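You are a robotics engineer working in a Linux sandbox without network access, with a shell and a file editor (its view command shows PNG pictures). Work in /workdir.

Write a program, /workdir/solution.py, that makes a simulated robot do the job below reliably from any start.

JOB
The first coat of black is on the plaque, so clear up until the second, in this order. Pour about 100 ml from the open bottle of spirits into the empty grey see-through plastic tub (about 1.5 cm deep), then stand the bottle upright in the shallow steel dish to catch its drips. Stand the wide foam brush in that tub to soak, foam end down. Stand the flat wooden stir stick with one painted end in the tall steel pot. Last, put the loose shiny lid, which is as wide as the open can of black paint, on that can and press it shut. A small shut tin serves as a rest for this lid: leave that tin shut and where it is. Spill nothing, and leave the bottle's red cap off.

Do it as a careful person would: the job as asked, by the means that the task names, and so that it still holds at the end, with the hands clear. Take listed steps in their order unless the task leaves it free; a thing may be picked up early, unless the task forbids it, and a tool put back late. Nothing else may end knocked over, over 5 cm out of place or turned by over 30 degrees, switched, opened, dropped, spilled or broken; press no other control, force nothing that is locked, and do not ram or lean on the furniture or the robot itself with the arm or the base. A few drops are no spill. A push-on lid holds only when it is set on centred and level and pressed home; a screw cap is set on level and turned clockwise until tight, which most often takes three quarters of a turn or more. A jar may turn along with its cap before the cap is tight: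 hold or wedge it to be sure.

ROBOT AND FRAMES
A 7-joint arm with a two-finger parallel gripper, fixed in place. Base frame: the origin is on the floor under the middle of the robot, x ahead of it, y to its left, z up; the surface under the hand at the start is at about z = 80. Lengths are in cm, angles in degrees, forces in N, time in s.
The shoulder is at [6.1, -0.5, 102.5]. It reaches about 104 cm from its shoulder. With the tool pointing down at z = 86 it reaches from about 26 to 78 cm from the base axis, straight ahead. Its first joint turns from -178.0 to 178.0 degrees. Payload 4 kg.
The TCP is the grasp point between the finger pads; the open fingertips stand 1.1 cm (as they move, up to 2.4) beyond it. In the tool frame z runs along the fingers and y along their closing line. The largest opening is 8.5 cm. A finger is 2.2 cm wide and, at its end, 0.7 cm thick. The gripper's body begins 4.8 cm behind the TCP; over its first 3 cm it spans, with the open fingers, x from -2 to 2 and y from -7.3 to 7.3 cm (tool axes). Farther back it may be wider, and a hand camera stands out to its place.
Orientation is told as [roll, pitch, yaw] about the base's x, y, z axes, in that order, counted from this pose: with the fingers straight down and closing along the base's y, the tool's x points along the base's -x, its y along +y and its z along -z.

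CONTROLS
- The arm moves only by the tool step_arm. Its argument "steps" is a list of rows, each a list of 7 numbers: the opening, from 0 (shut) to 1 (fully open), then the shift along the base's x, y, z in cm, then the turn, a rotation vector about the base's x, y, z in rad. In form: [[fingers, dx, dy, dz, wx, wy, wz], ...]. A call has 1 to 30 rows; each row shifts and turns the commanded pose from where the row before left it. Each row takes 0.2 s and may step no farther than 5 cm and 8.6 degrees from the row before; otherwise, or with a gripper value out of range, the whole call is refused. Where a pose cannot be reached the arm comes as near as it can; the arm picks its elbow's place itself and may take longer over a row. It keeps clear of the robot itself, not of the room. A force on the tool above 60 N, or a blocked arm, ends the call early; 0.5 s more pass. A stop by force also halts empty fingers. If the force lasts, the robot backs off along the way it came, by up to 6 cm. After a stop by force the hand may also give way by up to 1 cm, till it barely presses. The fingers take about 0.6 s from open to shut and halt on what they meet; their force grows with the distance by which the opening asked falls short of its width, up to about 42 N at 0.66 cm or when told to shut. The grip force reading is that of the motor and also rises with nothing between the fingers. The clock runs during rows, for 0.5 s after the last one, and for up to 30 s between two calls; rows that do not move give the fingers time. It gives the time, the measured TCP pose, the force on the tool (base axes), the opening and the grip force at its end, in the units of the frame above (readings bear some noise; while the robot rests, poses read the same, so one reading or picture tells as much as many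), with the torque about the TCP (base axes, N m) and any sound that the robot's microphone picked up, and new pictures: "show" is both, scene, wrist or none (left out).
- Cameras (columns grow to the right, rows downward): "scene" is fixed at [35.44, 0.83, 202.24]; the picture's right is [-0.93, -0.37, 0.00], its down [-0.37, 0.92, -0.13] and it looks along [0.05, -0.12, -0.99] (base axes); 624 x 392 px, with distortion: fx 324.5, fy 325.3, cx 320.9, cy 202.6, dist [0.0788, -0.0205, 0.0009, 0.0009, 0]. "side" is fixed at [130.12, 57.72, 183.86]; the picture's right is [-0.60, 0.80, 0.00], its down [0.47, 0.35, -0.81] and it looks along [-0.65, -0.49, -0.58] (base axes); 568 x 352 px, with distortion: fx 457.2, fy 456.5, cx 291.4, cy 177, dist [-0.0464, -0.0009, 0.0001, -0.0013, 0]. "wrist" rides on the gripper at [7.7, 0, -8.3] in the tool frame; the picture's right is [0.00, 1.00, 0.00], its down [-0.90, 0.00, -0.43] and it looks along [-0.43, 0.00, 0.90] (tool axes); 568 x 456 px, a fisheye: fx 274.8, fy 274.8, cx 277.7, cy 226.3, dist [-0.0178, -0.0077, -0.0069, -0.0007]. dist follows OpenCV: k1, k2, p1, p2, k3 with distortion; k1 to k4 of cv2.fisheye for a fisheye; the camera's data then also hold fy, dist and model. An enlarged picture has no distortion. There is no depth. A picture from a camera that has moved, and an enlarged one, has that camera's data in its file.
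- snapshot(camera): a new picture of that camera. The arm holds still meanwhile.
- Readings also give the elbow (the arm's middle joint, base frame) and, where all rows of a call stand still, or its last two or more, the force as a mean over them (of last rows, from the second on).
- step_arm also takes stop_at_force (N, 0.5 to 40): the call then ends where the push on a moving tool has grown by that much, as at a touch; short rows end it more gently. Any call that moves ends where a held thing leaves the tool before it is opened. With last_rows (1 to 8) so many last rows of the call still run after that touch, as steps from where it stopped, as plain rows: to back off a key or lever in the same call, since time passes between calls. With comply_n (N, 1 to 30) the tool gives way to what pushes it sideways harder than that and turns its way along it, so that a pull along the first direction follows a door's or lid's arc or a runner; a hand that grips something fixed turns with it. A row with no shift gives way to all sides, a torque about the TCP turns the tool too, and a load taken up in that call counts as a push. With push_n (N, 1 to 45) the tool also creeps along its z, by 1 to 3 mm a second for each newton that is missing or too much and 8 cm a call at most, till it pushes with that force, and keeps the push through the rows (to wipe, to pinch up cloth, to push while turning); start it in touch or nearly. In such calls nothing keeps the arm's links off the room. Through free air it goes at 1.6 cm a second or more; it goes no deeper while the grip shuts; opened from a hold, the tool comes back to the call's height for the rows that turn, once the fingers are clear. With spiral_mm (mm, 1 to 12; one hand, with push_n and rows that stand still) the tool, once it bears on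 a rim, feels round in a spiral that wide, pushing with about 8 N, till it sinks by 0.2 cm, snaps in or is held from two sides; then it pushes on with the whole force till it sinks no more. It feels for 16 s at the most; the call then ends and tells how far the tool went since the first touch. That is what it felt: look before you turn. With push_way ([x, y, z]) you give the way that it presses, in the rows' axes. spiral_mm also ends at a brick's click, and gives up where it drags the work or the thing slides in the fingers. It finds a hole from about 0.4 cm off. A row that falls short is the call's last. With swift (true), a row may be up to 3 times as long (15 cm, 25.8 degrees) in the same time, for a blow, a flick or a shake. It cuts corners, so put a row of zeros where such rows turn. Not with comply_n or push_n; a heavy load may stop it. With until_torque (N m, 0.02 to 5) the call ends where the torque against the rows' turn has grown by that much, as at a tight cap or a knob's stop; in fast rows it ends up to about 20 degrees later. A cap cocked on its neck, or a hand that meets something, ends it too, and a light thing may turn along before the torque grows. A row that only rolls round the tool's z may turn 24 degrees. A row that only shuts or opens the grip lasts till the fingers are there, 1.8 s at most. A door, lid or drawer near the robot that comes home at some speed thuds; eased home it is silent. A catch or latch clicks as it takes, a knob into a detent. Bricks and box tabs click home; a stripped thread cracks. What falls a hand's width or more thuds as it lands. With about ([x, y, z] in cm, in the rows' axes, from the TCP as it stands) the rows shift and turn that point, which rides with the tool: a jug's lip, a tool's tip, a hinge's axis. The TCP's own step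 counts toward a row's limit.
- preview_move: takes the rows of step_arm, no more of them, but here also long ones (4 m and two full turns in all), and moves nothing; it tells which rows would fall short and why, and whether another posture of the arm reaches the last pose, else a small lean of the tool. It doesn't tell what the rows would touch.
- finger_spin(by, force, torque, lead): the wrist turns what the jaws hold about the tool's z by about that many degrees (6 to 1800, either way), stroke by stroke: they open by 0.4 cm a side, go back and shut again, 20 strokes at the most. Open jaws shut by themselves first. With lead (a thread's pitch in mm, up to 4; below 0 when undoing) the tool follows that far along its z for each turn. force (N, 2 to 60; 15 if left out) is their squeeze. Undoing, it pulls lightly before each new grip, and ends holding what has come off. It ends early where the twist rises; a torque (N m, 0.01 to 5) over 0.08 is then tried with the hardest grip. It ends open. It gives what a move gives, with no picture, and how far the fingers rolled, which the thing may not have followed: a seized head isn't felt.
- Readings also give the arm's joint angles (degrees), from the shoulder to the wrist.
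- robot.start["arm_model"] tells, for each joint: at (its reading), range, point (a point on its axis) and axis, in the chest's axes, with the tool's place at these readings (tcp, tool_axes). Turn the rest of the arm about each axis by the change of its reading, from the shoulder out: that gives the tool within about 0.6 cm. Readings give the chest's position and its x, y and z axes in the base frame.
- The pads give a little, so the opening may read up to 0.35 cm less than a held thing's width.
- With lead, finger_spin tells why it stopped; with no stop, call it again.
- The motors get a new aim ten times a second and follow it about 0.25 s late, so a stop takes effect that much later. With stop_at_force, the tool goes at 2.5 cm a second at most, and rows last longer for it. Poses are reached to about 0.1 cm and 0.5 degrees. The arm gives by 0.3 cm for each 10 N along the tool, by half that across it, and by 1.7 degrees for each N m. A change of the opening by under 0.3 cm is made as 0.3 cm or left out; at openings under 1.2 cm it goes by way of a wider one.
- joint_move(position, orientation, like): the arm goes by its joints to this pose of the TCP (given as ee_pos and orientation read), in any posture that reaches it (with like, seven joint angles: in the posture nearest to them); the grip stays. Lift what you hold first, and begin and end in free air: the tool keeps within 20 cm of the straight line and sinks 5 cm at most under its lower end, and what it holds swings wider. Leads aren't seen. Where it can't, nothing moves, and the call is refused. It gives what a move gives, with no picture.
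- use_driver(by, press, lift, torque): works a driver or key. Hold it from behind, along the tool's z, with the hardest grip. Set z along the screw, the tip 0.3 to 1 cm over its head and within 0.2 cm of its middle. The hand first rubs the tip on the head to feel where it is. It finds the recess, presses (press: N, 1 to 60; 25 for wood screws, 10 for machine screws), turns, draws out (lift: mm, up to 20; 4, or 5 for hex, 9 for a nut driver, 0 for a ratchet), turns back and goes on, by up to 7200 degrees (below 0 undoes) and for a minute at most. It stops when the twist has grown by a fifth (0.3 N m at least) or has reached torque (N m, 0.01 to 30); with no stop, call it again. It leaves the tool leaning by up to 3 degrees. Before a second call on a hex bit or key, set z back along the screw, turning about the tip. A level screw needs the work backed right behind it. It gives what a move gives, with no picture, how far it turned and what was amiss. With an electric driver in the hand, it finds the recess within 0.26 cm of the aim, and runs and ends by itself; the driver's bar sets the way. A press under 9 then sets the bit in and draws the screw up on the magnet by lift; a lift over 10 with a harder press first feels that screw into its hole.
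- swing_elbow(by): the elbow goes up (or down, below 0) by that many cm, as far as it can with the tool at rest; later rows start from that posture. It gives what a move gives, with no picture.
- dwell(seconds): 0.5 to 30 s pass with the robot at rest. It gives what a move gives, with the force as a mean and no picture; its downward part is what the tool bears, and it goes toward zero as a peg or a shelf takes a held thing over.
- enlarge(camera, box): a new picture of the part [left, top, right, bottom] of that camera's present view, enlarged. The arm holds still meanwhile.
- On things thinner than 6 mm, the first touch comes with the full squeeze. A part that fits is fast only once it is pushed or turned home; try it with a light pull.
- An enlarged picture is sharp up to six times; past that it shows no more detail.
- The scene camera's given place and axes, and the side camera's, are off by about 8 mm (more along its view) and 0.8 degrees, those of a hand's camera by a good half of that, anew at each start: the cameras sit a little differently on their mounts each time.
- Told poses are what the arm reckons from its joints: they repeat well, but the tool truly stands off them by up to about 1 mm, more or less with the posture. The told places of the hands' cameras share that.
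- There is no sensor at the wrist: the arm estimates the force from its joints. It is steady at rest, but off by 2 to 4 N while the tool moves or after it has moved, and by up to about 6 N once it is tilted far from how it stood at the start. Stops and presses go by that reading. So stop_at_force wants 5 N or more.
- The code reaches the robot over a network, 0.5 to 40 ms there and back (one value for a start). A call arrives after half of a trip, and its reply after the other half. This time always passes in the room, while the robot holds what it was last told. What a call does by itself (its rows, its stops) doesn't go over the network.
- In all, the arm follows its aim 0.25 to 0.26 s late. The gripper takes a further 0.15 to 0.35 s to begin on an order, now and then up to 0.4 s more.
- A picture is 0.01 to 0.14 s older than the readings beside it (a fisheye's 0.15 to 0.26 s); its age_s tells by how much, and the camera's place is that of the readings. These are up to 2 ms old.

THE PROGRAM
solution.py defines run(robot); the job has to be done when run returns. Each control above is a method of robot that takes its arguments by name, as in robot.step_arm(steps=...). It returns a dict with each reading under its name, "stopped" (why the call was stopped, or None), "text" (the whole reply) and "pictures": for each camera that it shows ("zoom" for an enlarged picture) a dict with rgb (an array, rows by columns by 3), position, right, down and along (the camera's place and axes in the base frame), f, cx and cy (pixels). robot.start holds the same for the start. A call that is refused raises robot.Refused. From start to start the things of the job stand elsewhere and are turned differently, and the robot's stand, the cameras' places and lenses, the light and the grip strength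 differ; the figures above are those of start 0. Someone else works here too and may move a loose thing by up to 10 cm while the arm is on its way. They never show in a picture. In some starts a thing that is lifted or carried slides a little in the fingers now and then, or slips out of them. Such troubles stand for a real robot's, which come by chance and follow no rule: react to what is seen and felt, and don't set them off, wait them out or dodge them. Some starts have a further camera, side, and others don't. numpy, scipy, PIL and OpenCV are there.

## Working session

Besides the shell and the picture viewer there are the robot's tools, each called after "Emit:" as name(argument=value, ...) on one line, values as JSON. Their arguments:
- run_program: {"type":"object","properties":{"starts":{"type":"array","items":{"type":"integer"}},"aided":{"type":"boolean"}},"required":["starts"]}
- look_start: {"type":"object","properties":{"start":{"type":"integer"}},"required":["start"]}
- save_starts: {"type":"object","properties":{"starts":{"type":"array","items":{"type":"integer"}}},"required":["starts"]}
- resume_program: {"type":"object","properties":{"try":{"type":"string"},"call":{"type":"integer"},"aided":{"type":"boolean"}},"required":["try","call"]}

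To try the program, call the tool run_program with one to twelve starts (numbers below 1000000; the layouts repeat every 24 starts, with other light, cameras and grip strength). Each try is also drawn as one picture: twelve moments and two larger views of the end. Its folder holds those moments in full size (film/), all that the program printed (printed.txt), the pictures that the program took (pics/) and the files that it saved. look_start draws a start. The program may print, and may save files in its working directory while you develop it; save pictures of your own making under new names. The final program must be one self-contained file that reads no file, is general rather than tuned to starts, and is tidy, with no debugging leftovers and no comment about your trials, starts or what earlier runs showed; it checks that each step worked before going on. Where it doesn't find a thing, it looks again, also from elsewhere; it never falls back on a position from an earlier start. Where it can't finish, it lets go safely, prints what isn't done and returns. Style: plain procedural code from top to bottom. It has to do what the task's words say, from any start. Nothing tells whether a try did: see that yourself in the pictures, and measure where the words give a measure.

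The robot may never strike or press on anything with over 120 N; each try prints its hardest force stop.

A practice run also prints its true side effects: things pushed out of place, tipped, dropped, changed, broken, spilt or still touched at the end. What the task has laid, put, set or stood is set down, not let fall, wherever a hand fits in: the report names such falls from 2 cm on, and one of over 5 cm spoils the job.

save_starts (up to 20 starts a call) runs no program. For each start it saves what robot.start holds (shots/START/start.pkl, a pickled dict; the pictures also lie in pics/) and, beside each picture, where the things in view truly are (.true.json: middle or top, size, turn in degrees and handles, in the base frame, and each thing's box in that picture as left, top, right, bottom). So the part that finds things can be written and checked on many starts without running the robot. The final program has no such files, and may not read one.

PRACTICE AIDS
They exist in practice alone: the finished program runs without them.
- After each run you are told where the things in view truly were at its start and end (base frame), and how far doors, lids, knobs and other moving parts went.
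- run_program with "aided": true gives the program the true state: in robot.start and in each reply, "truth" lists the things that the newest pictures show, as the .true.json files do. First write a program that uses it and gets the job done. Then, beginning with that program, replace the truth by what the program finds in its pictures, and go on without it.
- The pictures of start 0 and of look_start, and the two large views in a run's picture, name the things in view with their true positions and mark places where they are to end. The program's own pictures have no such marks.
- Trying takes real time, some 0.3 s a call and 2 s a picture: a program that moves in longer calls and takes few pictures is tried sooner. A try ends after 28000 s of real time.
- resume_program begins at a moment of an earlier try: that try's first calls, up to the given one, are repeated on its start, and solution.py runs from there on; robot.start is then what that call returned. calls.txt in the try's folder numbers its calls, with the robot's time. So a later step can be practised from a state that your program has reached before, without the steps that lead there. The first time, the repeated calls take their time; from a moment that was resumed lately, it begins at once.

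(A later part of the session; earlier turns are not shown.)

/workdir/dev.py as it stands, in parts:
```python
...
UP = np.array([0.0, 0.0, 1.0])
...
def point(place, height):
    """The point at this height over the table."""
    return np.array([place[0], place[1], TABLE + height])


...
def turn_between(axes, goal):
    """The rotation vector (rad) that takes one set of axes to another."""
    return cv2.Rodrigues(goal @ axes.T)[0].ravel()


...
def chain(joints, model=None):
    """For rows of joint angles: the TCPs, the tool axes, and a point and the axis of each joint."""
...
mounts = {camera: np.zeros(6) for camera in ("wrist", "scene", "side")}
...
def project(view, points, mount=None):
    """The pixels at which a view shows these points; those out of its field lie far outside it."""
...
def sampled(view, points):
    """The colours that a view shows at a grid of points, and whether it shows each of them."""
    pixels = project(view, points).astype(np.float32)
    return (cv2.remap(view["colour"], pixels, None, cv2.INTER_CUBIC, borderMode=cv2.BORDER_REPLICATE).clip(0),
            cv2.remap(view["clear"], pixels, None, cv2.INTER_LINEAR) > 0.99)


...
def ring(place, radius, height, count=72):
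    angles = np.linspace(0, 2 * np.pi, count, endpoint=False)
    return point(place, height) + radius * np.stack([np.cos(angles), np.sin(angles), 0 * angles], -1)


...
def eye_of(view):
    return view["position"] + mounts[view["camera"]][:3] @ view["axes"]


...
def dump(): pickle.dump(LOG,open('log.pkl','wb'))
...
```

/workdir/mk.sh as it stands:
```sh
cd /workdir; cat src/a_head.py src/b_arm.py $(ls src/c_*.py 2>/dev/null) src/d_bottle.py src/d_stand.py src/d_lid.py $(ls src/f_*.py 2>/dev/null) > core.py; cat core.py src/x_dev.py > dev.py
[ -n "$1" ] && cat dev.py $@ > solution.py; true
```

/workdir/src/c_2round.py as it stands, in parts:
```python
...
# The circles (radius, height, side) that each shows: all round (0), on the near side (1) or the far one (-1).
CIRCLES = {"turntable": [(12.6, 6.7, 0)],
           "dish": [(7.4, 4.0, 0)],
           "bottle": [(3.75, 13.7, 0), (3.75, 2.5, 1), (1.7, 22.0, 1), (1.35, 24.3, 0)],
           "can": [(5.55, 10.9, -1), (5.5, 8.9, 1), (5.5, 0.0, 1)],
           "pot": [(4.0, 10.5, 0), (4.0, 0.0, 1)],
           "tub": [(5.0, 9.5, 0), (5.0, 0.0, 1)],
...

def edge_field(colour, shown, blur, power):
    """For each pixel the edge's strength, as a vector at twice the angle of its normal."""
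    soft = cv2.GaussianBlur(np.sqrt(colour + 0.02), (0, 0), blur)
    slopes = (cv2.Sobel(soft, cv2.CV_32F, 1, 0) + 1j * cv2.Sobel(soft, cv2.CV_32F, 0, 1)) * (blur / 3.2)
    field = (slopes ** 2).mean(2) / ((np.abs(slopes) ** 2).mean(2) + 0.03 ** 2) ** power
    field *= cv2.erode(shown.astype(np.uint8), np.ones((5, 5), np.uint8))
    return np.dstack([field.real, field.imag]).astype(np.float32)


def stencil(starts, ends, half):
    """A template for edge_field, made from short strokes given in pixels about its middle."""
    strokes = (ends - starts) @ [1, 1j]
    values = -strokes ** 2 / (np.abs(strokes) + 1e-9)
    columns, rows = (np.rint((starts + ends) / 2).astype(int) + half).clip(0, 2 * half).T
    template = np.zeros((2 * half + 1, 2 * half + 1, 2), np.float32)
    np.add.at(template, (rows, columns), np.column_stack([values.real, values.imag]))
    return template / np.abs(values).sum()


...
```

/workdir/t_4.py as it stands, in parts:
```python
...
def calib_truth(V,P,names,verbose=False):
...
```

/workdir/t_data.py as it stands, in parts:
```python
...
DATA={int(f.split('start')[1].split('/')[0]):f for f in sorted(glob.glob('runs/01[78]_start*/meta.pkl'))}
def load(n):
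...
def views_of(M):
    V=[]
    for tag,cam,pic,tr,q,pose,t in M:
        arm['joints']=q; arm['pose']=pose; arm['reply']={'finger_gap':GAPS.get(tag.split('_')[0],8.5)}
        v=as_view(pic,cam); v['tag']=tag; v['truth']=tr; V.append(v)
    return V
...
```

```bash
cd /workdir && sed -i 's|    return template / np.abs(values).sum()|    return template / float(np.abs(values).sum())|' src/c_2round.py && sh mk.sh && python t_4.py 53
```

```text
53 5.524356842041016 {'wrist': array([ 0.12,  0.36,  0.47, -0.29,  0.01,  0.02]), 'scene': array([ 0.4 ,  0.11,  1.69,  0.6 ,  0.39, -0.5 ]), 'side': array([ 0.4 ,  0.13,  0.05, -0.28,  0.17,  0.29])}
  start        scene dish    sc 0.35 sh 1.00 d 130 px [0.04 0.1 ] cm 0.04
  start        scene can     sc 0.39 sh 1.00 d 113 px [ 0.07 -0.08] cm 0.04
  start        scene pot     sc 0.32 sh 1.00 d 124 px [-0.02  0.01] cm 0.01
  start        scene tub     sc 0.23 sh 1.00 d 113 px [0.04 0.32] cm 0.11
  start        scene lid     sc 0.28 sh 1.00 d 120 px [-0.19 -0.07] cm 0.07
  start        scene bottle  sc 0.15 sh 1.00 d 109 px [-0.02 -0.04] cm 0.01
  start        wrist pot     sc 0.24 sh 1.00 d 37 px [ 0.23 -0.05] cm 0.03
  start        wrist tub     sc 0.19 sh 1.00 d 54 px [ 1.2  -0.09] cm 0.23
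  start        wrist lid     sc 0.32 sh 1.00 d 38 px [1.04 1.05] cm 0.21
  start        wrist bottle  sc 0.22 sh 0.80 d 60 px [-0.25 -1.2 ] cm 0.27
  start        side  dish    sc 0.27 sh 1.00 d 149 px [-0.27 -0.15] cm 0.13
  start        side  can     sc 0.31 sh 1.00 d 84 px [-0.12 -0.32] cm 0.08
  start        side  pot     sc 0.32 sh 1.00 d 99 px [-0.13  0.08] cm 0.04
  start        side  tub     sc 0.22 sh 1.00 d 104 px [0.11 0.12] cm 0.05
  start        side  lid     sc 0.34 sh 1.00 d 110 px [ 0.13 -0.13] cm 0.06
  start        side  bottle  sc 0.16 sh 1.00 d 110 px [0.33 0.93] cm 0.30
  survey0      wrist dish    sc 0.33 sh 1.00 d 60 px [ 0.62 -0.17] cm 0.14
  survey0      scene dish    sc 0.35 sh 1.00 d 130 px [0.04 0.09] cm 0.04
  survey0      scene can     sc 0.40 sh 1.00 d 113 px [ 0.08 -0.09] cm 0.04
  survey0      scene pot     sc 0.32 sh 1.00 d 124 px [-0.02  0.01] cm 0.01
  survey0      scene tub     sc 0.23 sh 1.00 d 113 px [0.03 0.3 ] cm 0.10
  survey0      scene lid     sc 0.28 sh 1.00 d 120 px [-0.18 -0.07] cm 0.07
  survey0      scene bottle  sc 0.15 sh 1.00 d 109 px [-0.02 -0.03] cm 0.01
  survey1      wrist dish    sc 0.35 sh 1.00 d 58 px [ 0.25 -0.13] cm 0.06
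  survey1      wrist bottle  sc 0.29 sh 0.61 d 68 px [-0.16 -0.23] cm 0.07
  survey2      wrist dish    sc 0.30 sh 1.00 d 56 px [ 0.22 -0.17] cm 0.06
  survey2      wrist can     sc 0.27 sh 0.87 d 72 px [ 0.57 -0.26] cm 0.16
  survey2      wrist tub     sc 0.25 sh 1.00 d 54 px [ 0.04 -0.16] cm 0.03
  survey2      wrist lid     sc 0.31 sh 0.63 d 57 px [ 0.86 -0.25] cm 0.19
  survey2      wrist bottle  sc 0.22 sh 1.00 d 48 px [-0.06 -0.04] cm 0.01
  survey3      wrist can     sc 0.26 sh 1.00 d 62 px [-0.04 -0.09] cm 0.02
  survey3      wrist tub     sc 0.21 sh 1.00 d 53 px [-0.05  0.04] cm 0.01
  survey3      wrist lid     sc 0.26 sh 1.00 d 56 px [0.45 0.17] cm 0.10
  survey3      wrist bottle  sc 0.12 sh 1.00 d 53 px [-0.69 -1.57] cm 0.33
  survey4      wrist can     sc 0.28 sh 1.00 d 66 px [-0.57 -0.08] cm 0.14
  survey4      wrist pot     sc 0.23 sh 1.00 d 47 px [0.06 0.28] cm 0.05
  survey4      wrist tub     sc 0.19 sh 1.00 d 59 px [-0.01  0.18] cm 0.04
  survey4      wrist lid     sc 0.27 sh 1.00 d 49 px [-0.26 -0.01] cm 0.05
  survey4      wrist bottle  sc 0.17 sh 1.00 d 64 px [-1.46  0.5 ] cm 0.36
  survey4      scene dish    sc 0.35 sh 1.00 d 130 px [0.04 0.09] cm 0.04
  survey4      scene can     sc 0.39 sh 1.00 d 113 px [ 0.08 -0.09] cm 0.04
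  survey4      scene pot     sc 0.32 sh 1.00 d 124 px [-0.01  0.  ] cm 0.00
  survey4      scene tub     sc 0.23 sh 1.00 d 113 px [ 0.19 -0.64] cm 0.23
  survey4      scene lid     sc 0.28 sh 1.00 d 120 px [-0.19 -0.07] cm 0.07
  survey4      scene bottle  sc 0.15 sh 1.00 d 109 px [-0. -0.] cm 0.00
  bottle_above wrist can     sc 0.21 sh 1.00 d 58 px [ 0.07 -0.45] cm 0.10
  bottle_above wrist pot     sc 0.35 sh 1.00 d 71 px [-0.55  1.53] cm 0.42
  bottle_above wrist tub     sc 0.23 sh 0.71 d 36 px [-0.79  0.68] cm 0.14
  bottle_above wrist lid     sc 0.30 sh 1.00 d 48 px [-1.02  0.04] cm 0.18
  bottle_above wrist bottle  sc 0.23 sh 1.00 d 26 px [-1.14  1.87] cm 0.21
  bottle_above scene can     sc 0.40 sh 1.00 d 113 px [ 0.08 -0.09] cm 0.04
  bottle_above scene pot     sc 0.32 sh 1.00 d 124 px [-0.02  0.01] cm 0.01
  bottle_above scene tub     sc 0.23 sh 1.00 d 113 px [0.04 0.29] cm 0.10
  bottle_above scene lid     sc 0.29 sh 1.00 d 120 px [-0.15 -0.07] cm 0.06
  bottle_above scene bottle  sc 0.15 sh 1.00 d 109 px [-0.03 -0.06] cm 0.02
  bottle_ready wrist can     sc 0.21 sh 1.00 d 55 px [ 0.38 -0.17] cm 0.08
  bottle_ready wrist pot     sc 0.27 sh 0.79 d 69 px [0.43 0.28] cm 0.13
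  bottle_ready wrist tub     sc 0.26 sh 0.91 d 30 px [0.54 0.67] cm 0.10
  bottle_ready wrist lid     sc 0.43 sh 0.62 d 44 px [-1.09 -0.77] cm 0.21
  bottle_ready wrist bottle  sc 0.26 sh 1.00 d 20 px [-1.13  3.79] cm 0.28
  brush_above  wrist pot     sc 0.34 sh 0.87 d 29 px [1.54 1.  ] cm 0.20
  brush_above  wrist lid     sc 0.32 sh 0.91 d 24 px [ 2.08 -0.74] cm 0.20
  stick_above  wrist tub     sc 0.28 sh 0.76 d 21 px [1.76 0.41] cm 0.14
  stick_above  wrist bottle  sc 0.31 sh 0.78 d 21 px [ 1.94 -2.48] cm 0.25
  lid_above    wrist can     sc 0.31 sh 0.56 d 60 px [-0.28 -0.08] cm 0.06
  lid_above    wrist tub     sc 0.18 sh 1.00 d 47 px [ 0.48 -0.25] cm 0.09
  lid_above    wrist lid     sc 0.35 sh 1.00 d 22 px [-0.84 -2.37] cm 0.20
  lid_above    wrist bottle  sc 0.16 sh 1.00 d 58 px [-1.7   0.49] cm 0.37
  lid_above    scene dish    sc 0.35 sh 1.00 d 130 px [0.05 0.09] cm 0.04
  lid_above    scene can     sc 0.40 sh 1.00 d 113 px [ 0.08 -0.09] cm 0.04
  lid_above    scene pot     sc 0.30 sh 1.00 d 124 px [-0.02  0.03] cm 0.01
  lid_above    scene tub     sc 0.23 sh 1.00 d 113 px [0.03 0.3 ] cm 0.10
  lid_above    scene lid     sc 0.26 sh 1.00 d 120 px [-0.12 -0.06] cm 0.05
  lid_above    scene bottle  sc 0.15 sh 1.00 d 109 px [ 0.02 -0.05] cm 0.02
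  lid_ready    wrist dish    sc 0.15 sh 1.00 d 71 px [-0.19  1.4 ] cm 0.36
  lid_ready    wrist can     sc 0.22 sh 0.52 d 60 px [-0.46  0.44] cm 0.14
  lid_ready    wrist tub     sc 0.09 sh 1.00 d 46 px [-0.52 -1.79] cm 0.31
  lid_ready    wrist lid     sc 0.30 sh 1.00 d 20 px [-0.85 -6.11] cm 0.46
  lid_ready    wrist bottle  sc 0.13 sh 1.00 d 58 px [0.34 1.1 ] cm 0.24
```

```bash
cd /workdir && cat > t_5.py <<'EOF'
from t_4 import *
CAL={}
RH={'dish':((6.2,8.2),(2.5,5)),'can':((4,6.2),(-1,12)),'lid':((3,6),(6,9.5)),'pot':((3.3,4.7),(-1,11.5)),'tub':((4.2,5.6),(-1,10.5)),'bottle':((1,4.4),(-1,25.5)),'turntable':((11,13.5),(3,8))}
acc={}
for n in DATA:
    M,P,T=load(n); V=views_of(M)
    V=[v for v in V if not(v['camera']=='scene' and v['tag']!='survey4')]
    S=calib_truth(V,P,['dish','can','pot','tub','lid','bottle']); CAL[n]={k:m.copy() for k,m in mounts.items()}
    print(n,np.r_[mounts['wrist'][:3],np.degrees(mounts['wrist'][3:])],round(float(np.median([np.linalg.norm(project(s['view'],point(P[s['name']],s['height']))-s['pixel']) for s in S if s['view']['camera']=='wrist'])),2),flush=True)
    if n>60: continue
    for v in V:
        if v['camera']!='wrist': continue
        soft=cv2.GaussianBlur(np.sqrt(v['colour']+.02),(0,0),.6); gx,gy=cv2.Sobel(soft,cv2.CV_32F,1,0)/8,cv2.Sobel(soft,cv2.CV_32F,0,1)/8
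        D=((gx+1j*gy)**2).mean(2)/((gx**2+gy**2).mean(2)+.012**2)**.75*v['clear']; D=np.dstack([D.real,D.imag]).astype(np.float32); eye=eye_of(v)
        for k,((r0,r1),(h0,h1)) in RH.items():
            if k not in P or np.linalg.norm(point(P[k],8)-eye)>62 or not sampled(v,ring(P[k],r1,h1)[None])[1].mean()>.7: continue
            r=np.arange(r0,r1,.05); h=np.arange(h0,h1,.05); a=np.linspace(0,2*np.pi,60,endpoint=False)
            e=np.stack([np.cos(a),np.sin(a),0*a],-1)
            G=point(P[k],0)+r[None,:,None,None]*e+h[:,None,None,None]*UP
            uv=project(v,G); t=(np.roll(uv,1,2)-np.roll(uv,-1,2))@[1,1j]; w=-t**2/np.abs(t)
            f=cv2.remap(D,uv.reshape(len(h),-1,2).astype(np.float32),None,cv2.INTER_LINEAR).reshape(len(h),len(r),len(a),2)
            resp=f[...,0]*w.real+f[...,1]*w.imag; near=(e*(eye-G)).sum(-1)>0
            for side,m in(('near',near),('far',~near)):
                A=acc.setdefault((k,side),[0,0]); A[0]=A[0]+(resp*m).sum(2); A[1]=A[1]+(np.abs(w)*m).sum(2)
pickle.dump((CAL,acc,RH),open('cal.pkl','wb'))
EOF
python t_5.py && cat > t_6.py <<'EOF'
from t_data import *
CAL,acc,RH=pickle.load(open('cal.pkl','rb')); ims=[]
for (k,side),(a,b) in acc.items():
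    m=a/(b+1e-9); (r0,r1),(h0,h1)=RH[k]
    pk=np.argwhere((m==ndimage.maximum_filter(m,5))&(m>.4*m.max()))
    print(k,side,[(round(r0+.05*j,2),round(h0+.05*i,2),round(float(m[i,j]),2)) for i,j in sorted(pk.tolist(),key=lambda p:-m[p[0],p[1]])[:7]])
EOF
python t_6.py
```

```text
48 [ 0.45 -0.16 -0.12 -0.64 -0.48 -0.02] 0.94
50 [-0.12  0.46 -1.02 -0.05  0.12 -0.51] 0.83
51 [ 0.52  0.1   0.35 -0.61 -0.24  0.23] 0.38
52 [ 0.43 -0.29 -0.48 -0.14 -0.53  0.39] 0.59
53 [ 0.13  0.39  0.48 -0.24  0.01 -0.  ] 0.6
54 [ 0.02  0.03 -1.09  0.19  0.62 -0.09] 1.05
55 [ 0.41 -0.11 -0.06 -0.62  0.36 -0.08] 1.06
56 [-0.07  0.23 -0.57  0.29  0.24  0.29] 0.77
57 [-0.18  0.12  0.   -0.03  0.47  0.2 ] 1.38
58 [ 0.55  0.24  1.16 -0.14  0.21  0.11] 0.82
59 [ 0.6   0.42 -0.13  0.76 -0.25  0.19] 0.93
60 [-0.02  0.04  0.07 -0.13  0.05 -0.14] 0.93
61 [ 0.04  0.1   0.53 -0.11 -0.17  0.13] 0.9
62 [ 0.63  0.5   1.13 -0.02 -0.03  0.31] 1.06
63 [ 0.29  0.41 -0.44 -0.47 -0.36  0.15] 1.05
64 [0.31 0.16 1.3  0.04 0.25 0.06] 0.69
65 [ 0.32 -0.06  1.14  0.25 -0.06 -0.21] 0.91
66 [ 0.55  0.33 -0.98  0.18  0.02  0.19] 0.79
67 [ 0.28  0.24  0.62  0.52 -0.3  -0.  ] 1.03
68 [ 0.39  0.44  0.26  0.32 -0.43  0.18] 0.7
69 [ 0.32  0.44 -0.19  0.23 -0.36  0.2 ] 0.8
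70 [-0.3   0.18 -0.65  0.09  0.14  0.4 ] 0.72
71 [ 0.33  0.06 -0.51  0.11 -0.77  0.18] 1.03
75 [ 0.33  0.28  0.14  0.81  0.15 -0.25] 0.91
dish near [(7.4, 4.05, 0.25), (6.3, 2.85, 0.13)]
dish far [(7.4, 4.0, 0.24)]
lid near [(5.1, 8.1, 0.21), (5.0, 7.6, 0.19), (4.55, 8.1, 0.19), (4.3, 7.15, 0.17), (4.45, 7.75, 0.16), (4.9, 6.6, 0.1), (3.4, 6.1, 0.09)]
lid far [(5.1, 8.15, 0.25), (4.45, 8.15, 0.23), (4.35, 8.4, 0.22)]
tub near [(4.95, 0.25, 0.17), (4.95, 9.5, 0.09)]
tub far [(5.0, 9.4, 0.19)]
bottle near [(1.6, 21.6, 0.19), (3.7, 1.7, 0.18), (1.45, 21.9, 0.18), (1.3, 21.25, 0.13), (3.8, 13.7, 0.12), (3.8, 13.0, 0.12), (1.2, 24.05, 0.08)]
bottle far [(3.8, 13.8, 0.18), (1.8, 21.8, 0.1), (2.6, 14.35, 0.1), (1.4, 24.1, 0.1), (1.8, 21.35, 0.09), (1.35, 21.85, 0.09), (2.6, 14.95, 0.08)]
pot near [(3.85, 10.6, 0.23), (3.95, -0.1, 0.12)]
pot far [(3.85, 10.45, 0.29)]
can near [(5.3, 8.85, 0.29), (5.35, 11.05, 0.14), (4.25, 10.65, 0.13), (4.55, 10.35, 0.12)]
can far [(5.45, 10.75, 0.35), (4.15, 11.1, 0.27)]
turntable near [(12.2, 7.45, 0.17), (13.2, 7.6, 0.16), (12.95, 4.1, 0.15), (12.9, 3.95, 0.15), (13.0, 4.3, 0.15), (13.05, 4.45, 0.15), (12.7, 3.0, 0.14)]
turntable far [(13.15, 7.1, 0.23), (12.1, 7.5, 0.21), (12.15, 5.6, 0.2), (13.2, 4.5, 0.19), (11.35, 4.6, 0.1)]
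```

```bash
cd /workdir && python - <<'EOF'
s=open('src/c_2round.py').read()
i=s.index('CIRCLES = {'); j=s.index('def edge_field')
s=s[:i]+'''CIRCLES = {"turntable": [(13.15, 7.2, 0), (12.15, 7.5, 0)],
           "dish": [(7.4, 4.03, 0)],
           "bottle": [(3.78, 13.75, 0), (3.72, 1.75, 1), (1.7, 21.65, 0), (1.33, 24.1, 0)],
           "can": [(5.42, 10.8, -1), (5.35, 8.9, 1), (4.22, 10.8, 0)],
           "pot": [(3.87, 10.5, 0), (3.9, 0.0, 1)],
           "tub": [(4.97, 9.45, 0), (4.95, 0.2, 1)],
           "lid": [(5.1, 8.13, 0), (4.5, 8.15, 0)]}
WALLS = {"bottle": (3.78, 2.0, 13.7), "can": (5.35, 0.5, 10.8), "pot": (3.88, 0.0, 10.5), "tub": (4.95, 0.5, 9.4)}


'''+s[j:]
open('src/c_2round.py','w').write(s)
EOF
sh mk.sh; cat > t_7.py <<'EOF'
from t_4 import *
from multiprocessing import Pool
def job(n):
    cv2.setNumThreads(1)
    M,P,T=load(n); V=views_of(M)
    V=[v for v in V if not(v['camera']=='scene' and v['tag']!='survey4')]
    S=calib_truth(V,P,['dish','can','pot','tub','lid','bottle'])
    SS=[s for s in S if s['view']['camera']=='wrist']
    def f(m,free):
        return np.concatenate([(project(dict(s['view'],f=s['view']['f']*(1+free*m[6]*.01),fy=s['view']['f']*(1+free*m[6]*.01)),point(P[s['name']],s['height']),m[:6]*[1,1,1,.02,.02,.02])-s['pixel'])/s['doubt'] for s in SS]+[m/[.5,.5,.5,.5,.5,.5,2]])
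    a=optimize.least_squares(f,np.zeros(7),loss='soft_l1',args=(0,)); b=optimize.least_squares(f,np.zeros(7),loss='soft_l1',args=(1,))
    return n,{k:m.copy() for k,m in mounts.items()},S,P,(a.cost,b.cost,b.x,len(SS))
if __name__=='__main__':
    R=Pool(2).map(job,list(DATA)); pickle.dump(R,open('cal2.pkl','wb')); E={}
    for n,m,S,P,x in R:
        print(n,m['wrist'][:3],round(x[0],1),round(x[1],1),x[2],x[3])
        for k in mounts: mounts[k][:]=m[k]
        for s in S:
            v=s['view']; p=point(P[s['name']],s['height']); d=np.linalg.norm(p-v['position'])
            E.setdefault((s['name'],v['camera'],'close' if d<35 else ''),[]).append((np.linalg.norm(project(v,p)-s['pixel'])*d/v['f'],s['score']))
    for k in sorted(E): e=np.array(E[k]); print(k,len(e),np.percentile(e[:,0],[50,90,100]),np.percentile(e[:,1],[0,10,50]))
EOF
OMP_NUM_THREADS=1 python t_7.py
```

```text
48 [ 0.43 -0.26 -0.05] 46.0 44.9 [ 0.44 -0.26 -0.2  -0.65 -0.39  0.03  0.25] 39
50 [-0.14  0.36 -1.02] 40.6 39.2 [-0.12  0.35 -1.17 -0.2   0.09 -0.41  0.26] 36
51 [0.47 0.19 0.52] 23.1 21.0 [ 0.43  0.18  0.12 -0.47 -0.12  0.23  0.55] 23
52 [ 0.54 -0.17 -0.23] 29.5 27.2 [ 0.52 -0.23 -0.68 -0.04 -0.56  0.35  0.61] 24
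53 [0.11 0.44 0.49] 50.2 50.2 [ 0.11  0.44  0.49 -0.19  0.06  0.02  0.01] 45
54 [-0.02 -0.05 -1.01] 63.6 63.5 [-0.02 -0.06 -0.95  0.1   0.59 -0.03 -0.1 ] 38
55 [ 0.43 -0.08 -0.12] 81.4 81.3 [ 0.42 -0.09 -0.04 -0.53  0.3  -0.05 -0.14] 38
56 [ 0.    0.09 -0.5 ] 45.6 45.1 [-0.01  0.1  -0.6   0.12  0.14  0.3   0.16] 39
57 [-0.14  0.2   0.13] 63.0 63.0 [-0.14  0.2   0.13  0.06  0.39  0.21  0.01] 33
58 [0.47 0.19 1.16] 47.4 46.9 [ 0.48  0.19  1.06 -0.15  0.23  0.11  0.17] 34
59 [ 0.57  0.46 -0.09] 52.6 51.9 [ 0.58  0.47 -0.22  0.7  -0.21  0.21  0.24] 33
60 [-0.07  0.07  0.21] 73.2 73.2 [-0.07  0.07  0.23 -0.05  0.11 -0.12 -0.04] 40
61 [-0.03  0.12  0.54] 76.3 75.7 [ 0.01  0.13  0.38 -0.06 -0.12  0.13  0.27] 35
62 [0.65 0.41 1.15] 54.0 51.8 [ 0.65  0.4   0.94 -0.06 -0.05  0.31  0.36] 33
63 [ 0.2   0.42 -0.26] 76.0 74.9 [ 0.21  0.42 -0.43 -0.42 -0.25  0.14  0.25] 38
64 [0.25 0.31 1.41] 51.2 48.5 [0.27 0.33 1.17 0.23 0.24 0.06 0.4 ] 34
65 [ 0.28 -0.01  1.12] 51.1 48.9 [ 0.3   0.03  0.9   0.25  0.   -0.15  0.38] 33
66 [ 0.53  0.26 -0.94] 60.7 60.5 [ 0.53  0.26 -0.89  0.12  0.05  0.17 -0.09] 46
67 [0.24 0.17 0.67] 43.1 43.0 [ 0.24  0.17  0.63  0.37 -0.24  0.    0.07] 39
68 [0.34 0.35 0.28] 59.3 58.8 [ 0.34  0.35  0.17  0.2  -0.35  0.16  0.2 ] 43
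69 [ 0.29  0.41 -0.1 ] 43.9 43.9 [ 0.28  0.41 -0.07  0.12 -0.29  0.19 -0.05] 40
70 [-0.25  0.14 -0.52] 35.8 33.4 [-0.29  0.16 -0.73  0.05  0.1   0.4   0.33] 36
71 [ 0.28  0.08 -0.4 ] 49.7 49.3 [ 0.28  0.07 -0.31  0.11 -0.62  0.19 -0.16] 38
75 [0.23 0.26 0.22] 76.2 75.1 [ 0.23  0.27  0.04  0.69  0.24 -0.21  0.3 ] 38
('bottle', 'scene', '') 23 [0.13 0.25 0.53] [0.1  0.11 0.16]
('bottle', 'side', '') 24 [0.12 0.21 0.29] [0.1  0.17 0.21]
('bottle', 'wrist', '') 130 [0.18 0.32 0.53] [0.09 0.14 0.18]
('bottle', 'wrist', 'close') 47 [0.16 0.24 0.36] [0.17 0.22 0.27]
('can', 'scene', '') 24 [0.08 0.12 0.16] [0.36 0.37 0.41]
('can', 'side', '') 24 [0.03 0.06 0.08] [0.31 0.34 0.37]
('can', 'wrist', '') 164 [0.13 0.34 0.57] [0.18 0.26 0.3 ]
('can', 'wrist', 'close') 5 [0.15 0.19 0.21] [0.36 0.36 0.38]
('dish', 'scene', '') 24 [0.05 0.11 0.14] [0.32 0.33 0.36]
('dish', 'side', '') 24 [0.06 0.1  0.15] [0.23 0.25 0.3 ]
('dish', 'wrist', '') 94 [0.13 0.25 0.49] [0.08 0.23 0.29]
('dish', 'wrist', 'close') 8 [0.13 0.27 0.36] [0.32 0.33 0.36]
('lid', 'scene', '') 24 [0.05 0.09 0.12] [0.21 0.24 0.3 ]
('lid', 'side', '') 24 [0.1  0.28 0.36] [0.22 0.27 0.31]
('lid', 'wrist', '') 100 [0.15 0.34 0.5 ] [0.15 0.22 0.28]
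('lid', 'wrist', 'close') 57 [0.13 0.32 0.57] [0.1  0.36 0.4 ]
('pot', 'scene', '') 24 [0.06 0.14 0.21] [0.24 0.29 0.33]
('pot', 'side', '') 23 [0.06 0.12 0.18] [0.23 0.26 0.36]
('pot', 'wrist', '') 69 [0.15 0.26 0.64] [0.11 0.23 0.28]
('pot', 'wrist', 'close') 16 [0.18 0.27 0.44] [0.23 0.24 0.32]
('tub', 'scene', '') 24 [0.06 0.11 0.23] [0.19 0.2  0.23]
('tub', 'side', '') 24 [0.07 0.1  0.11] [0.14 0.2  0.24]
('tub', 'wrist', '') 140 [0.1  0.23 0.64] [0.09 0.16 0.21]
('tub', 'wrist', 'close') 45 [0.12 0.24 0.5 ] [0.15 0.23 0.26]
```

```bash
cd /workdir
cat > t_8.py <<'EOF'
from t_4 import *
R=pickle.load(open('cal2.pkl','rb')); A={}
for n,m,S,P,x in R:
    for k in mounts: mounts[k][:]=m[k]
    by={}
    for s in S:
        v=s['view']
        if v['camera']!='wrist': continue
        r=project(v,point(P[s['name']],s['height']))-s['pixel']
        by.setdefault(v['tag'],[]).append((s['name'],r)); A.setdefault(v['tag'],[]).append(r)
    if n in(55,60,63):
        for t,l in by.items(): print(n,t,' '.join(f"{k}{np.round(r,1)}" for k,r in l))
for t,l in A.items(): print(t,len(l),np.median(l,0),np.std(l,0))
M,P,T=load(55)
for tag,cam,pic,tr,q,pose,t in M:
    if cam=='wrist':
        ax=np.array([pic[k] for k in('right','down','along')]); print(tag,pose[1].T@(pic['position']-pose[0]),np.round((ax@pose[1])[2],4),pic['age_s'],np.round(ax@ax.T-np.eye(3),4).max(),pic['position'],pic['along'])
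EOF
python t_8.py
```

```text
55 start dish[-2.3 -0.7] can[-1.9 -0. ] tub[-1.7 -0.6] lid[-2.3 -1. ] bottle[-1.8 -0.9]
55 survey0 dish[-0.9  0.7] bottle[-1.2  0.3]
55 survey1 dish[0.1 1.1] bottle[-0.6  0.6]
55 survey2 dish[0.4 0.8] can[0.4 0.4] tub[-0.1  0.7] lid[-0.1  1.4] bottle[0.1 1.6]
55 survey3 can[ 0.7 -0.1] tub[0.3 0.7] lid[0.8 0.1] bottle[1.1 0.6]
55 survey4 can[-0.3 -0.4] pot[0.4 0.3] tub[-0.1  0.2] lid[0.2 0.5] bottle[ 0.3 -0.4]
55 bottle_above can[ 0.  -1.2] tub[-0.  -0.5] lid[-0.  -1.1] bottle[0.6 0.8]
55 bottle_ready can[ 0.9 -1.6] tub[ 1.3 -1.2] lid[ 1.8 -1.3] bottle[1.1 0.1]
55 brush_above pot[-1.2 -1.2] lid[-1.2  0.2]
55 lid_above pot[-1.8 -0.6] lid[-3.1  0.6]
55 lid_ready can[ 1.4 -1. ] pot[-2.6 -1.2] lid[ 0.3 -0.6]
60 start pot[-1.8 -0. ] lid[-0.2 -0.1]
60 survey0 bottle[-0.9 -0.2]
60 survey1 tub[-0.2  0.4] bottle[-0.5  0.7]
60 survey2 dish[-0.2  0.6] can[0.  0.1] pot[-0.   0.2] tub[0.1 0.4] lid[0.  1.1] bottle[-0.   1.1]
60 survey3 dish[0.1 0.2] can[ 0.1 -0.3] pot[ 0.1 -0.4] tub[ 0.1 -0.1] lid[1.3 0.1] bottle[0.1 0.9]
60 survey4 can[-0.4 -0.6] pot[-0.  -0.7] tub[-0.2 -0.3] lid[0.4 0.3] bottle[0.5 0.1]
60 bottle_above can[-0.4 -0.1] tub[-0.5 -0.5] lid[-0.7  0.5] bottle[-0.6  0.1]
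60 bottle_ready can[ 1.1 -2. ] tub[ 1.5 -2.8] bottle[ 1.  -3.7]
60 brush_above dish[-0.6 -1. ] pot[-1.8  0.7] lid[-1.5 -0.5]
60 stick_above dish[-1.8 -0.2] tub[-0.9  0.1]
60 lid_above can[0.8 1.8] tub[-0.   1.4] lid[0.  0.4]
60 lid_ready can[1.5 0.1] tub[ 1.7 -0.4] lid[ 6.6 -1.4]
63 start dish[-0.7 -1.7] can[-1. -1.] tub[-1.1 -0.8] lid[-0.9 -2.5] bottle[-0.6 -1.5]
63 survey0 dish[-0.6  0.8] tub[-0.4  0.3] bottle[-0.8 -0.1]
63 survey1 dish[-0.2  1.2] tub[-0.1  0.8] bottle[-0.5  0.7]
63 survey2 dish[-1.   0.4] can[-0.6 -1.4] pot[ 0.1 -1.6] tub[-0.6 -1.4] lid[-0.  -0.2]
63 survey3 can[0.9 0.1] pot[0.7 0.3] tub[0.3 0.4] lid[0.9 0.3] bottle[0.8 0.6]
63 survey4 can[ 0.3 -1.1] pot[ 1.5 -0. ] tub[-0.1 -0.4] lid[ 0.3 -0.1] bottle[ 0.5 -0.5]
63 bottle_above can[ 0.5 -1.1] bottle[0.8 0.4]
63 bottle_ready can[ 0.6 -0. ] tub[1.3 0. ] bottle[1.  2.9]
63 brush_above tub[-2.5  0.2] lid[-2.6  1.3]
63 stick_above tub[ 0.3 -2.1] lid[ 2.  -0.8]
63 lid_above pot[0.4 0.2] lid[0.4 0.4]
63 lid_ready lid[-1.4  0.3]
start 105 [ 0.11 -0.48] [0.97 0.73]
survey0 63 [-0.15 -0.04] [0.45 0.54]
survey1 66 [-0.16  0.25] [0.55 0.43]
survey2 127 [-0.19  0.07] [0.51 0.56]
survey3 91 [0.15 0.11] [0.5  0.39]
survey4 102 [0.09 0.  ] [0.41 0.45]
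bottle_above 70 [-0.1  0.2] [0.89 0.93]
bottle_ready 72 [0.57 0.13] [0.85 1.45]
brush_above 50 [-0.41  0.22] [1.21 0.97]
stick_above 34 [-0.08 -0.57] [1.48 1.35]
lid_above 48 [ 0.   -0.05] [1.05 1.07]
lid_ready 47 [ 0.13 -0.57] [1.77 1.59]
start [ 7.57  0.1  -8.32] [-0.43  0.    0.9 ] 0.255 0.0001 [ 29.17  -7.87 127.6 ] [ 0.43  0.   -0.9 ]
survey0 [ 7.84 -0.02 -8.26] [-0.43  0.    0.9 ] 0.228 0.0 [ 29.82  33.99 135.86] [-0.07 -0.11 -0.99]
survey1 [ 7.81 -0.04 -8.21] [-0.43  0.    0.9 ] 0.243 0.0002 [ 48.7   20.06 141.84] [ 0.2   0.09 -0.98]
survey2 [ 7.87 -0.12 -8.22] [-0.43  0.    0.9 ] 0.236 0.0 [ 45.75  -6.87 135.03] [-0.18  0.03 -0.98]
survey3 [ 7.68 -0.16 -8.31] [-0.43 -0.    0.9 ] 0.247 0.0001 [ 39.39 -33.11 141.83] [ 0.15 -0.15 -0.98]
survey4 [ 7.67 -0.28 -8.31] [-0.43  0.    0.9 ] 0.248 0.0001 [ 14.77 -40.23 135.84] [-0.03  0.13 -0.99]
bottle_above [ 7.7  -0.13 -8.38] [-0.43 -0.    0.9 ] 0.249 0.0 [ 59.63   3.54 113.07] [ 0.24 -0.76 -0.61]
bottle_ready [ 7.65 -0.16 -8.38] [-0.43 -0.    0.9 ] 0.244 0.0001 [ 59.64   3.61 103.03] [ 0.24 -0.76 -0.61]
brush_above [ 7.61  0.1  -8.41] [-0.43 -0.    0.9 ] 0.244 0.0002 [ 23.79 -52.22 107.92] [-0.17 -0.04 -0.99]
stick_above [ 7.57 -0.01 -8.3 ] [-0.43 -0.    0.9 ] 0.228 0.0001 [ 37.41 -29.56 104.78] [ 0.3   0.31 -0.9 ]
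lid_above [ 7.64 -0.01 -8.44] [-0.43 -0.    0.9 ] 0.228 0.0 [ 20.88 -10.19  96.8 ] [ 0.18 -0.98  0.  ]
lid_ready [ 7.6  -0.   -8.42] [-0.43 -0.    0.9 ] 0.242 -0.0 [ 20.91 -10.22  87.87] [ 0.18 -0.98  0.  ]
```

```bash
cd /workdir && cat > t_9.py <<'EOF'
from t_4 import *
R={r[0]:r for r in pickle.load(open('cal2.pkl','rb'))}
for n in (48,53,55,60,63,66,75):
    M,P,T=load(n); A=[];b=[];ang=[]
    for tag,cam,pic,tr,q,pose,t in M:
        if cam=='wrist':
            A.append(np.hstack([pose[1],np.eye(3)])); b.append(pic['position']-pose[0])
            ax=np.array([pic[k] for k in('right','down','along')]); ang.append(Rotation.from_matrix(ax@pose[1]).as_rotvec(degrees=True))
    A=np.vstack(A); b=np.concatenate(b); x=np.linalg.lstsq(A,b,rcond=None)[0]; x0=np.linalg.lstsq(A[:,:3],b,rcond=None)[0]
    print(n,x,np.std(A@x-b).round(3),np.std(A[:,:3]@x0-b).round(3),np.std(ang,0))
M,P,T=load(55)
for tag,cam,pic,tr,q,pose,t in M:
    if cam=='wrist':
        tcp,tool=(a[0] for a in chain(q[None])[:2]); print(tag,pose[1].T@(pic['position']-pose[0]),tool.T@(pic['position']-tcp),pose[0]-tcp,np.degrees(turn_between(tool,pose[1])),pose[0])
EOF
python t_9.py
```

```text
48 [ 7.69 -0.01 -8.31  0.06 -0.13  0.01] 0.022 0.077 [0.11 0.06 0.05]
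53 [ 7.7  -0.03 -8.32 -0.09 -0.09  0.  ] 0.029 0.05 [0.07 0.07 0.06]
55 [ 7.72 -0.01 -8.32  0.13  0.1  -0.02] 0.032 0.073 [0.09 0.05 0.05]
60 [ 7.69 -0.   -8.31  0.08 -0.07  0.  ] 0.018 0.06 [0.1  0.06 0.06]
63 [ 7.69  0.01 -8.31  0.14  0.05  0.01] 0.014 0.058 [0.06 0.07 0.04]
66 [ 7.68 -0.01 -8.29  0.06 -0.12  0.02] 0.014 0.076 [0.06 0.05 0.03]
75 [ 7.68  0.   -8.29 -0.02 -0.11  0.02] 0.013 0.053 [0.05 0.03 0.04]
start [ 7.57  0.1  -8.32] [ 7.56  0.13 -8.32] [ 0.01  0.03 -0.01] [0.   0.03 0.06] [ 36.74  -7.96 119.28]
survey0 [ 7.84 -0.02 -8.26] [ 7.83 -0.05 -8.26] [-0.03  0.02 -0.01] [0.04 0.01 0.02] [ 27.01  29.99 125.57]
survey1 [ 7.81 -0.04 -8.21] [ 7.81 -0.09 -8.25] [-0.05  0.04  0.03] [ 0.01 -0.02  0.03] [ 47.73  19.57 130.56]
survey2 [ 7.87 -0.12 -8.22] [ 7.88 -0.09 -8.24] [ 0.01 -0.02  0.01] [ 0.01 -0.07 -0.1 ] [ 40.38  -6.01 125.03]
survey3 [ 7.68 -0.16 -8.31] [ 7.67 -0.13 -8.33] [-0.04 -0.01  0.  ] [-0.01  0.03 -0.08] [ 38.61 -32.57 130.55]
survey4 [ 7.67 -0.28 -8.31] [ 7.65 -0.27 -8.35] [-0.02  0.03  0.02] [-0.06  0.04 -0.08] [ 13.55 -35.69 125.55]
bottle_above [ 7.7  -0.13 -8.38] [ 7.73 -0.13 -8.41] [0.   0.01 0.05] [-0.04 -0.09  0.01] [ 61.52  -2.78 103.8 ]
bottle_ready [ 7.65 -0.16 -8.38] [ 7.63 -0.15 -8.42] [-0.02  0.03 -0.  ] [-0.04  0.05  0.06] [61.52 -2.76 93.83]
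brush_above [ 7.61  0.1  -8.41] [ 7.65  0.09 -8.39] [-0.03 -0.02  0.01] [-0.01 -0.04 -0.01] [ 25.14 -52.06  96.66]
stick_above [ 7.57 -0.01 -8.3 ] [ 7.57 -0.02 -8.33] [ 0.01 -0.01  0.03] [-0.01  0.03 -0.08] [ 42.67 -24.14  96.47]
lid_above [ 7.64 -0.01 -8.44] [ 7.65  0.01 -8.45] [ 0.01  0.02 -0.04] [0.05 0.14 0.06] [ 26.06 -20.33  96.81]
lid_ready [ 7.6  -0.   -8.42] [ 7.65 -0.02 -8.43] [-0.04  0.02  0.03] [-0.05 -0.09  0.01] [ 26.05 -20.33  87.88]
```

```bash
cd /workdir && cat > t_10.py <<'EOF'
from t_4 import *
R={r[0]:r for r in pickle.load(open('cal2.pkl','rb'))}
for n in list(DATA)[::2]:
    M,P,T=load(n); S=[s for s in R[n][2] if s['view']['camera']=='wrist' and s['view']['tag']!='lid_ready']
    W={tag:(pic,pose) for tag,cam,pic,tr,q,pose,t in M if cam=='wrist'}
    A0=np.array([[0,1,0],[-.9,0,-.43],[-.43,0,.9]]); A0=Rotation.from_matrix(np.mean([np.array([p[k] for k in('right','down','along')])@pose[1] for p,pose in W.values()],0)).as_matrix()
    def g(x): 
        Q=Rotation.from_rotvec(x[6:9],degrees=True).as_matrix()
        return np.concatenate([np.r_[Q@(pose[0]+pose[1]@x[:3])+x[3:6]-p['position'],np.degrees(turn_between(Q@pose[1]@A0.T,np.array([p[k] for k in('right','down','along')]).T))*.5] for p,pose in W.values()])
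    r=optimize.least_squares(g,np.zeros(9)); print(n,'told cam vs tool',r.x,np.std(r.fun).round(3))
    for src in('cam','tool'):
      out=''
      for world in(0,1):
        def f(m):
            Q=Rotation.from_rotvec(m[9:12]*world,degrees=True).as_matrix(); res=[]
            for s in S:
                v=s['view']; p,pose=W[v['tag']]
                if src=='tool': v=dict(v,position=pose[0]+pose[1]@[7.7,0,-8.3],axes=A0@pose[1].T)
                res.append((project(v,Q@(point(P[s['name']],s['height'])-[6,0,80])+[6,0,80]+m[6:9]*world,m[:6]*[1,1,1,.02,.02,.02])-s['pixel'])/s['doubt'])
            return np.concatenate(res+[m/.6])
        a=optimize.least_squares(f,np.zeros(12),loss='soft_l1'); out+=f' {a.cost:.0f} {a.x[:3] if not world else a.x}'
      print('   ',src,len(S),out)
EOF
python t_10.py
```

```text
48 told cam vs tool [ 7.68 -0.01 -8.3  -0.05 -0.12  0.05  0.01  0.05  0.02] 0.026
    cam 36  40 [ 0.39 -0.23 -0.05] 28 [ 0.38 -0.21 -0.06 -0.59 -0.32  0.07  0.02 -0.06  0.05  0.13  0.05 -0.02]
    tool 36  28 [ 0.36 -0.24 -0.02] 26 [ 0.36 -0.23 -0.01 -0.62 -0.31  0.01  0.04 -0.02 -0.03  0.08 -0.03  0.04]
51 told cam vs tool [ 7.76 -0.05 -8.5   0.08 -0.18 -0.19 -0.03  0.01  0.02] 0.032
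    cam 23  23 [0.47 0.18 0.52] 8 [ 0.42  0.19  0.33 -0.35 -0.08  0.32  0.16 -0.13 -0.17  0.06 -0.33 -0.02]
    tool 23  21 [0.33 0.23 0.48] 16 [ 0.31  0.23  0.42 -0.28  0.    0.41  0.13 -0.01 -0.29 -0.02 -0.34 -0.13]
53 told cam vs tool [ 7.7  -0.03 -8.31 -0.07 -0.07 -0.    0.01 -0.01  0.02] 0.028
    cam 41  44 [0.13 0.48 0.5 ] 32 [ 0.12  0.37  0.43 -0.24  0.08  0.04 -0.06 -0.06  0.08  0.11 -0.11  0.02]
    tool 41  44 [0.12 0.42 0.49] 38 [ 0.12  0.36  0.42 -0.28  0.08  0.01 -0.    0.02  0.09  0.14 -0.13  0.03]
55 told cam vs tool [ 7.72 -0.01 -8.31  0.12  0.08 -0.01 -0.01  0.    0.02] 0.03
    cam 35  75 [ 0.43 -0.08 -0.12] 22 [ 0.33  0.14 -0.07 -0.33  0.22 -0.18  0.12  0.11  0.09  0.35 -0.02  0.15]
    tool 35  40 [ 0.3   0.1  -0.13] 26 [ 0.32  0.14 -0.05 -0.34  0.25 -0.18 -0.01  0.01  0.08  0.35 -0.04  0.15]
57 told cam vs tool [ 7.7  -0.03 -8.32  0.12  0.04  0.02  0.03  0.02  0.01] 0.029
    cam 33  63 [-0.14  0.2   0.14] 24 [-0.08  0.14  0.16  0.08  0.24  0.17  0.22  0.04 -0.18  0.28 -0.34  0.08]
    tool 33  32 [-0.09  0.14  0.08] 20 [-0.07  0.15  0.2   0.09  0.25  0.22  0.12  0.01 -0.31  0.24 -0.45  0.03]
59 told cam vs tool [ 7.67 -0.02 -8.28 -0.26 -0.02  0.1   0.03  0.08  0.01] 0.03
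    cam 33  52 [ 0.57  0.46 -0.09] 25 [ 0.57  0.14 -0.24  0.35 -0.12  0.32 -0.13 -0.04  0.09  0.1  -0.14 -0.07]
    tool 33  47 [ 0.55  0.25 -0.03] 30 [ 0.46  0.18 -0.17  0.42 -0.05  0.27  0.05 -0.06  0.01 -0.01 -0.18  0.  ]
61 told cam vs tool [ 7.67 -0.   -8.3   0.04 -0.13  0.03  0.    0.01 -0.  ] 0.016
    cam 32  59 [-0.03  0.11  0.56] 39 [-0.04  0.02  0.52 -0.14 -0.07  0.17 -0.02 -0.2  -0.01  0.12 -0.12  0.08]
    tool 32  38 [0.02 0.07 0.5 ] 34 [-0.03  0.04  0.51 -0.15 -0.08  0.15 -0.06 -0.07 -0.03  0.14 -0.16  0.11]
63 told cam vs tool [ 7.68  0.01 -8.3   0.22  0.09 -0.01  0.02 -0.04  0.  ] 0.018
    cam 37  74 [ 0.24  0.41 -0.28] 35 [ 0.18  0.35 -0.35 -0.44 -0.29  0.07  0.16  0.06 -0.03  0.12 -0.18  0.06]
    tool 37  41 [ 0.2   0.4  -0.32] 36 [ 0.23  0.4  -0.39 -0.42 -0.31  0.04 -0.02 -0.03 -0.06  0.02 -0.19  0.06]
65 told cam vs tool [ 7.69 -0.   -8.31 -0.02 -0.19  0.01 -0.02  0.   -0.02] 0.018
    cam 31  49 [ 0.26 -0.01  1.11] 19 [ 0.24 -0.03  1.03  0.3   0.06 -0.1   0.09 -0.17 -0.12 -0.04 -0.23 -0.03]
    tool 31  34 [ 0.31 -0.02  1.05] 26 [ 0.25  0.01  1.01  0.34  0.04 -0.12  0.11  0.02 -0.12 -0.02 -0.22 -0.01]
67 told cam vs tool [ 7.69 -0.01 -8.31  0.03  0.02  0.04  0.02  0.04  0.  ] 0.019
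    cam 35  35 [0.25 0.18 0.68] 30 [ 0.25  0.15  0.63  0.35 -0.26 -0.01  0.01 -0.    0.18  0.19  0.02  0.03]
    tool 35  34 [0.16 0.14 0.7 ] 29 [ 0.18  0.13  0.64  0.36 -0.2  -0.   -0.01 -0.01  0.11  0.14 -0.07  0.01]
69 told cam vs tool [ 7.68  0.01 -8.28  0.06 -0.04  0.02  0.03  0.01  0.02] 0.018
    cam 38  41 [ 0.27  0.43 -0.09] 27 [ 0.26  0.41 -0.12  0.13 -0.28  0.14  0.06 -0.03  0.04  0.16  0.03  0.12]
    tool 38  35 [ 0.3   0.45 -0.07] 29 [ 0.28  0.43 -0.09  0.15 -0.28  0.15 -0.01  0.01  0.01  0.11  0.    0.08]
71 told cam vs tool [ 7.69 -0.01 -8.31  0.06  0.07 -0.02 -0.01 -0.01  0.  ] 0.017
    cam 36  44 [ 0.29  0.11 -0.4 ] 27 [ 0.27  0.01 -0.52  0.06 -0.64  0.1   0.08  0.08  0.13  0.1  -0.1   0.03]
    tool 36  38 [ 0.21  0.09 -0.39] 32 [ 0.22  0.02 -0.51  0.04 -0.61  0.09  0.03  0.02  0.15  0.12 -0.06  0.02]
```

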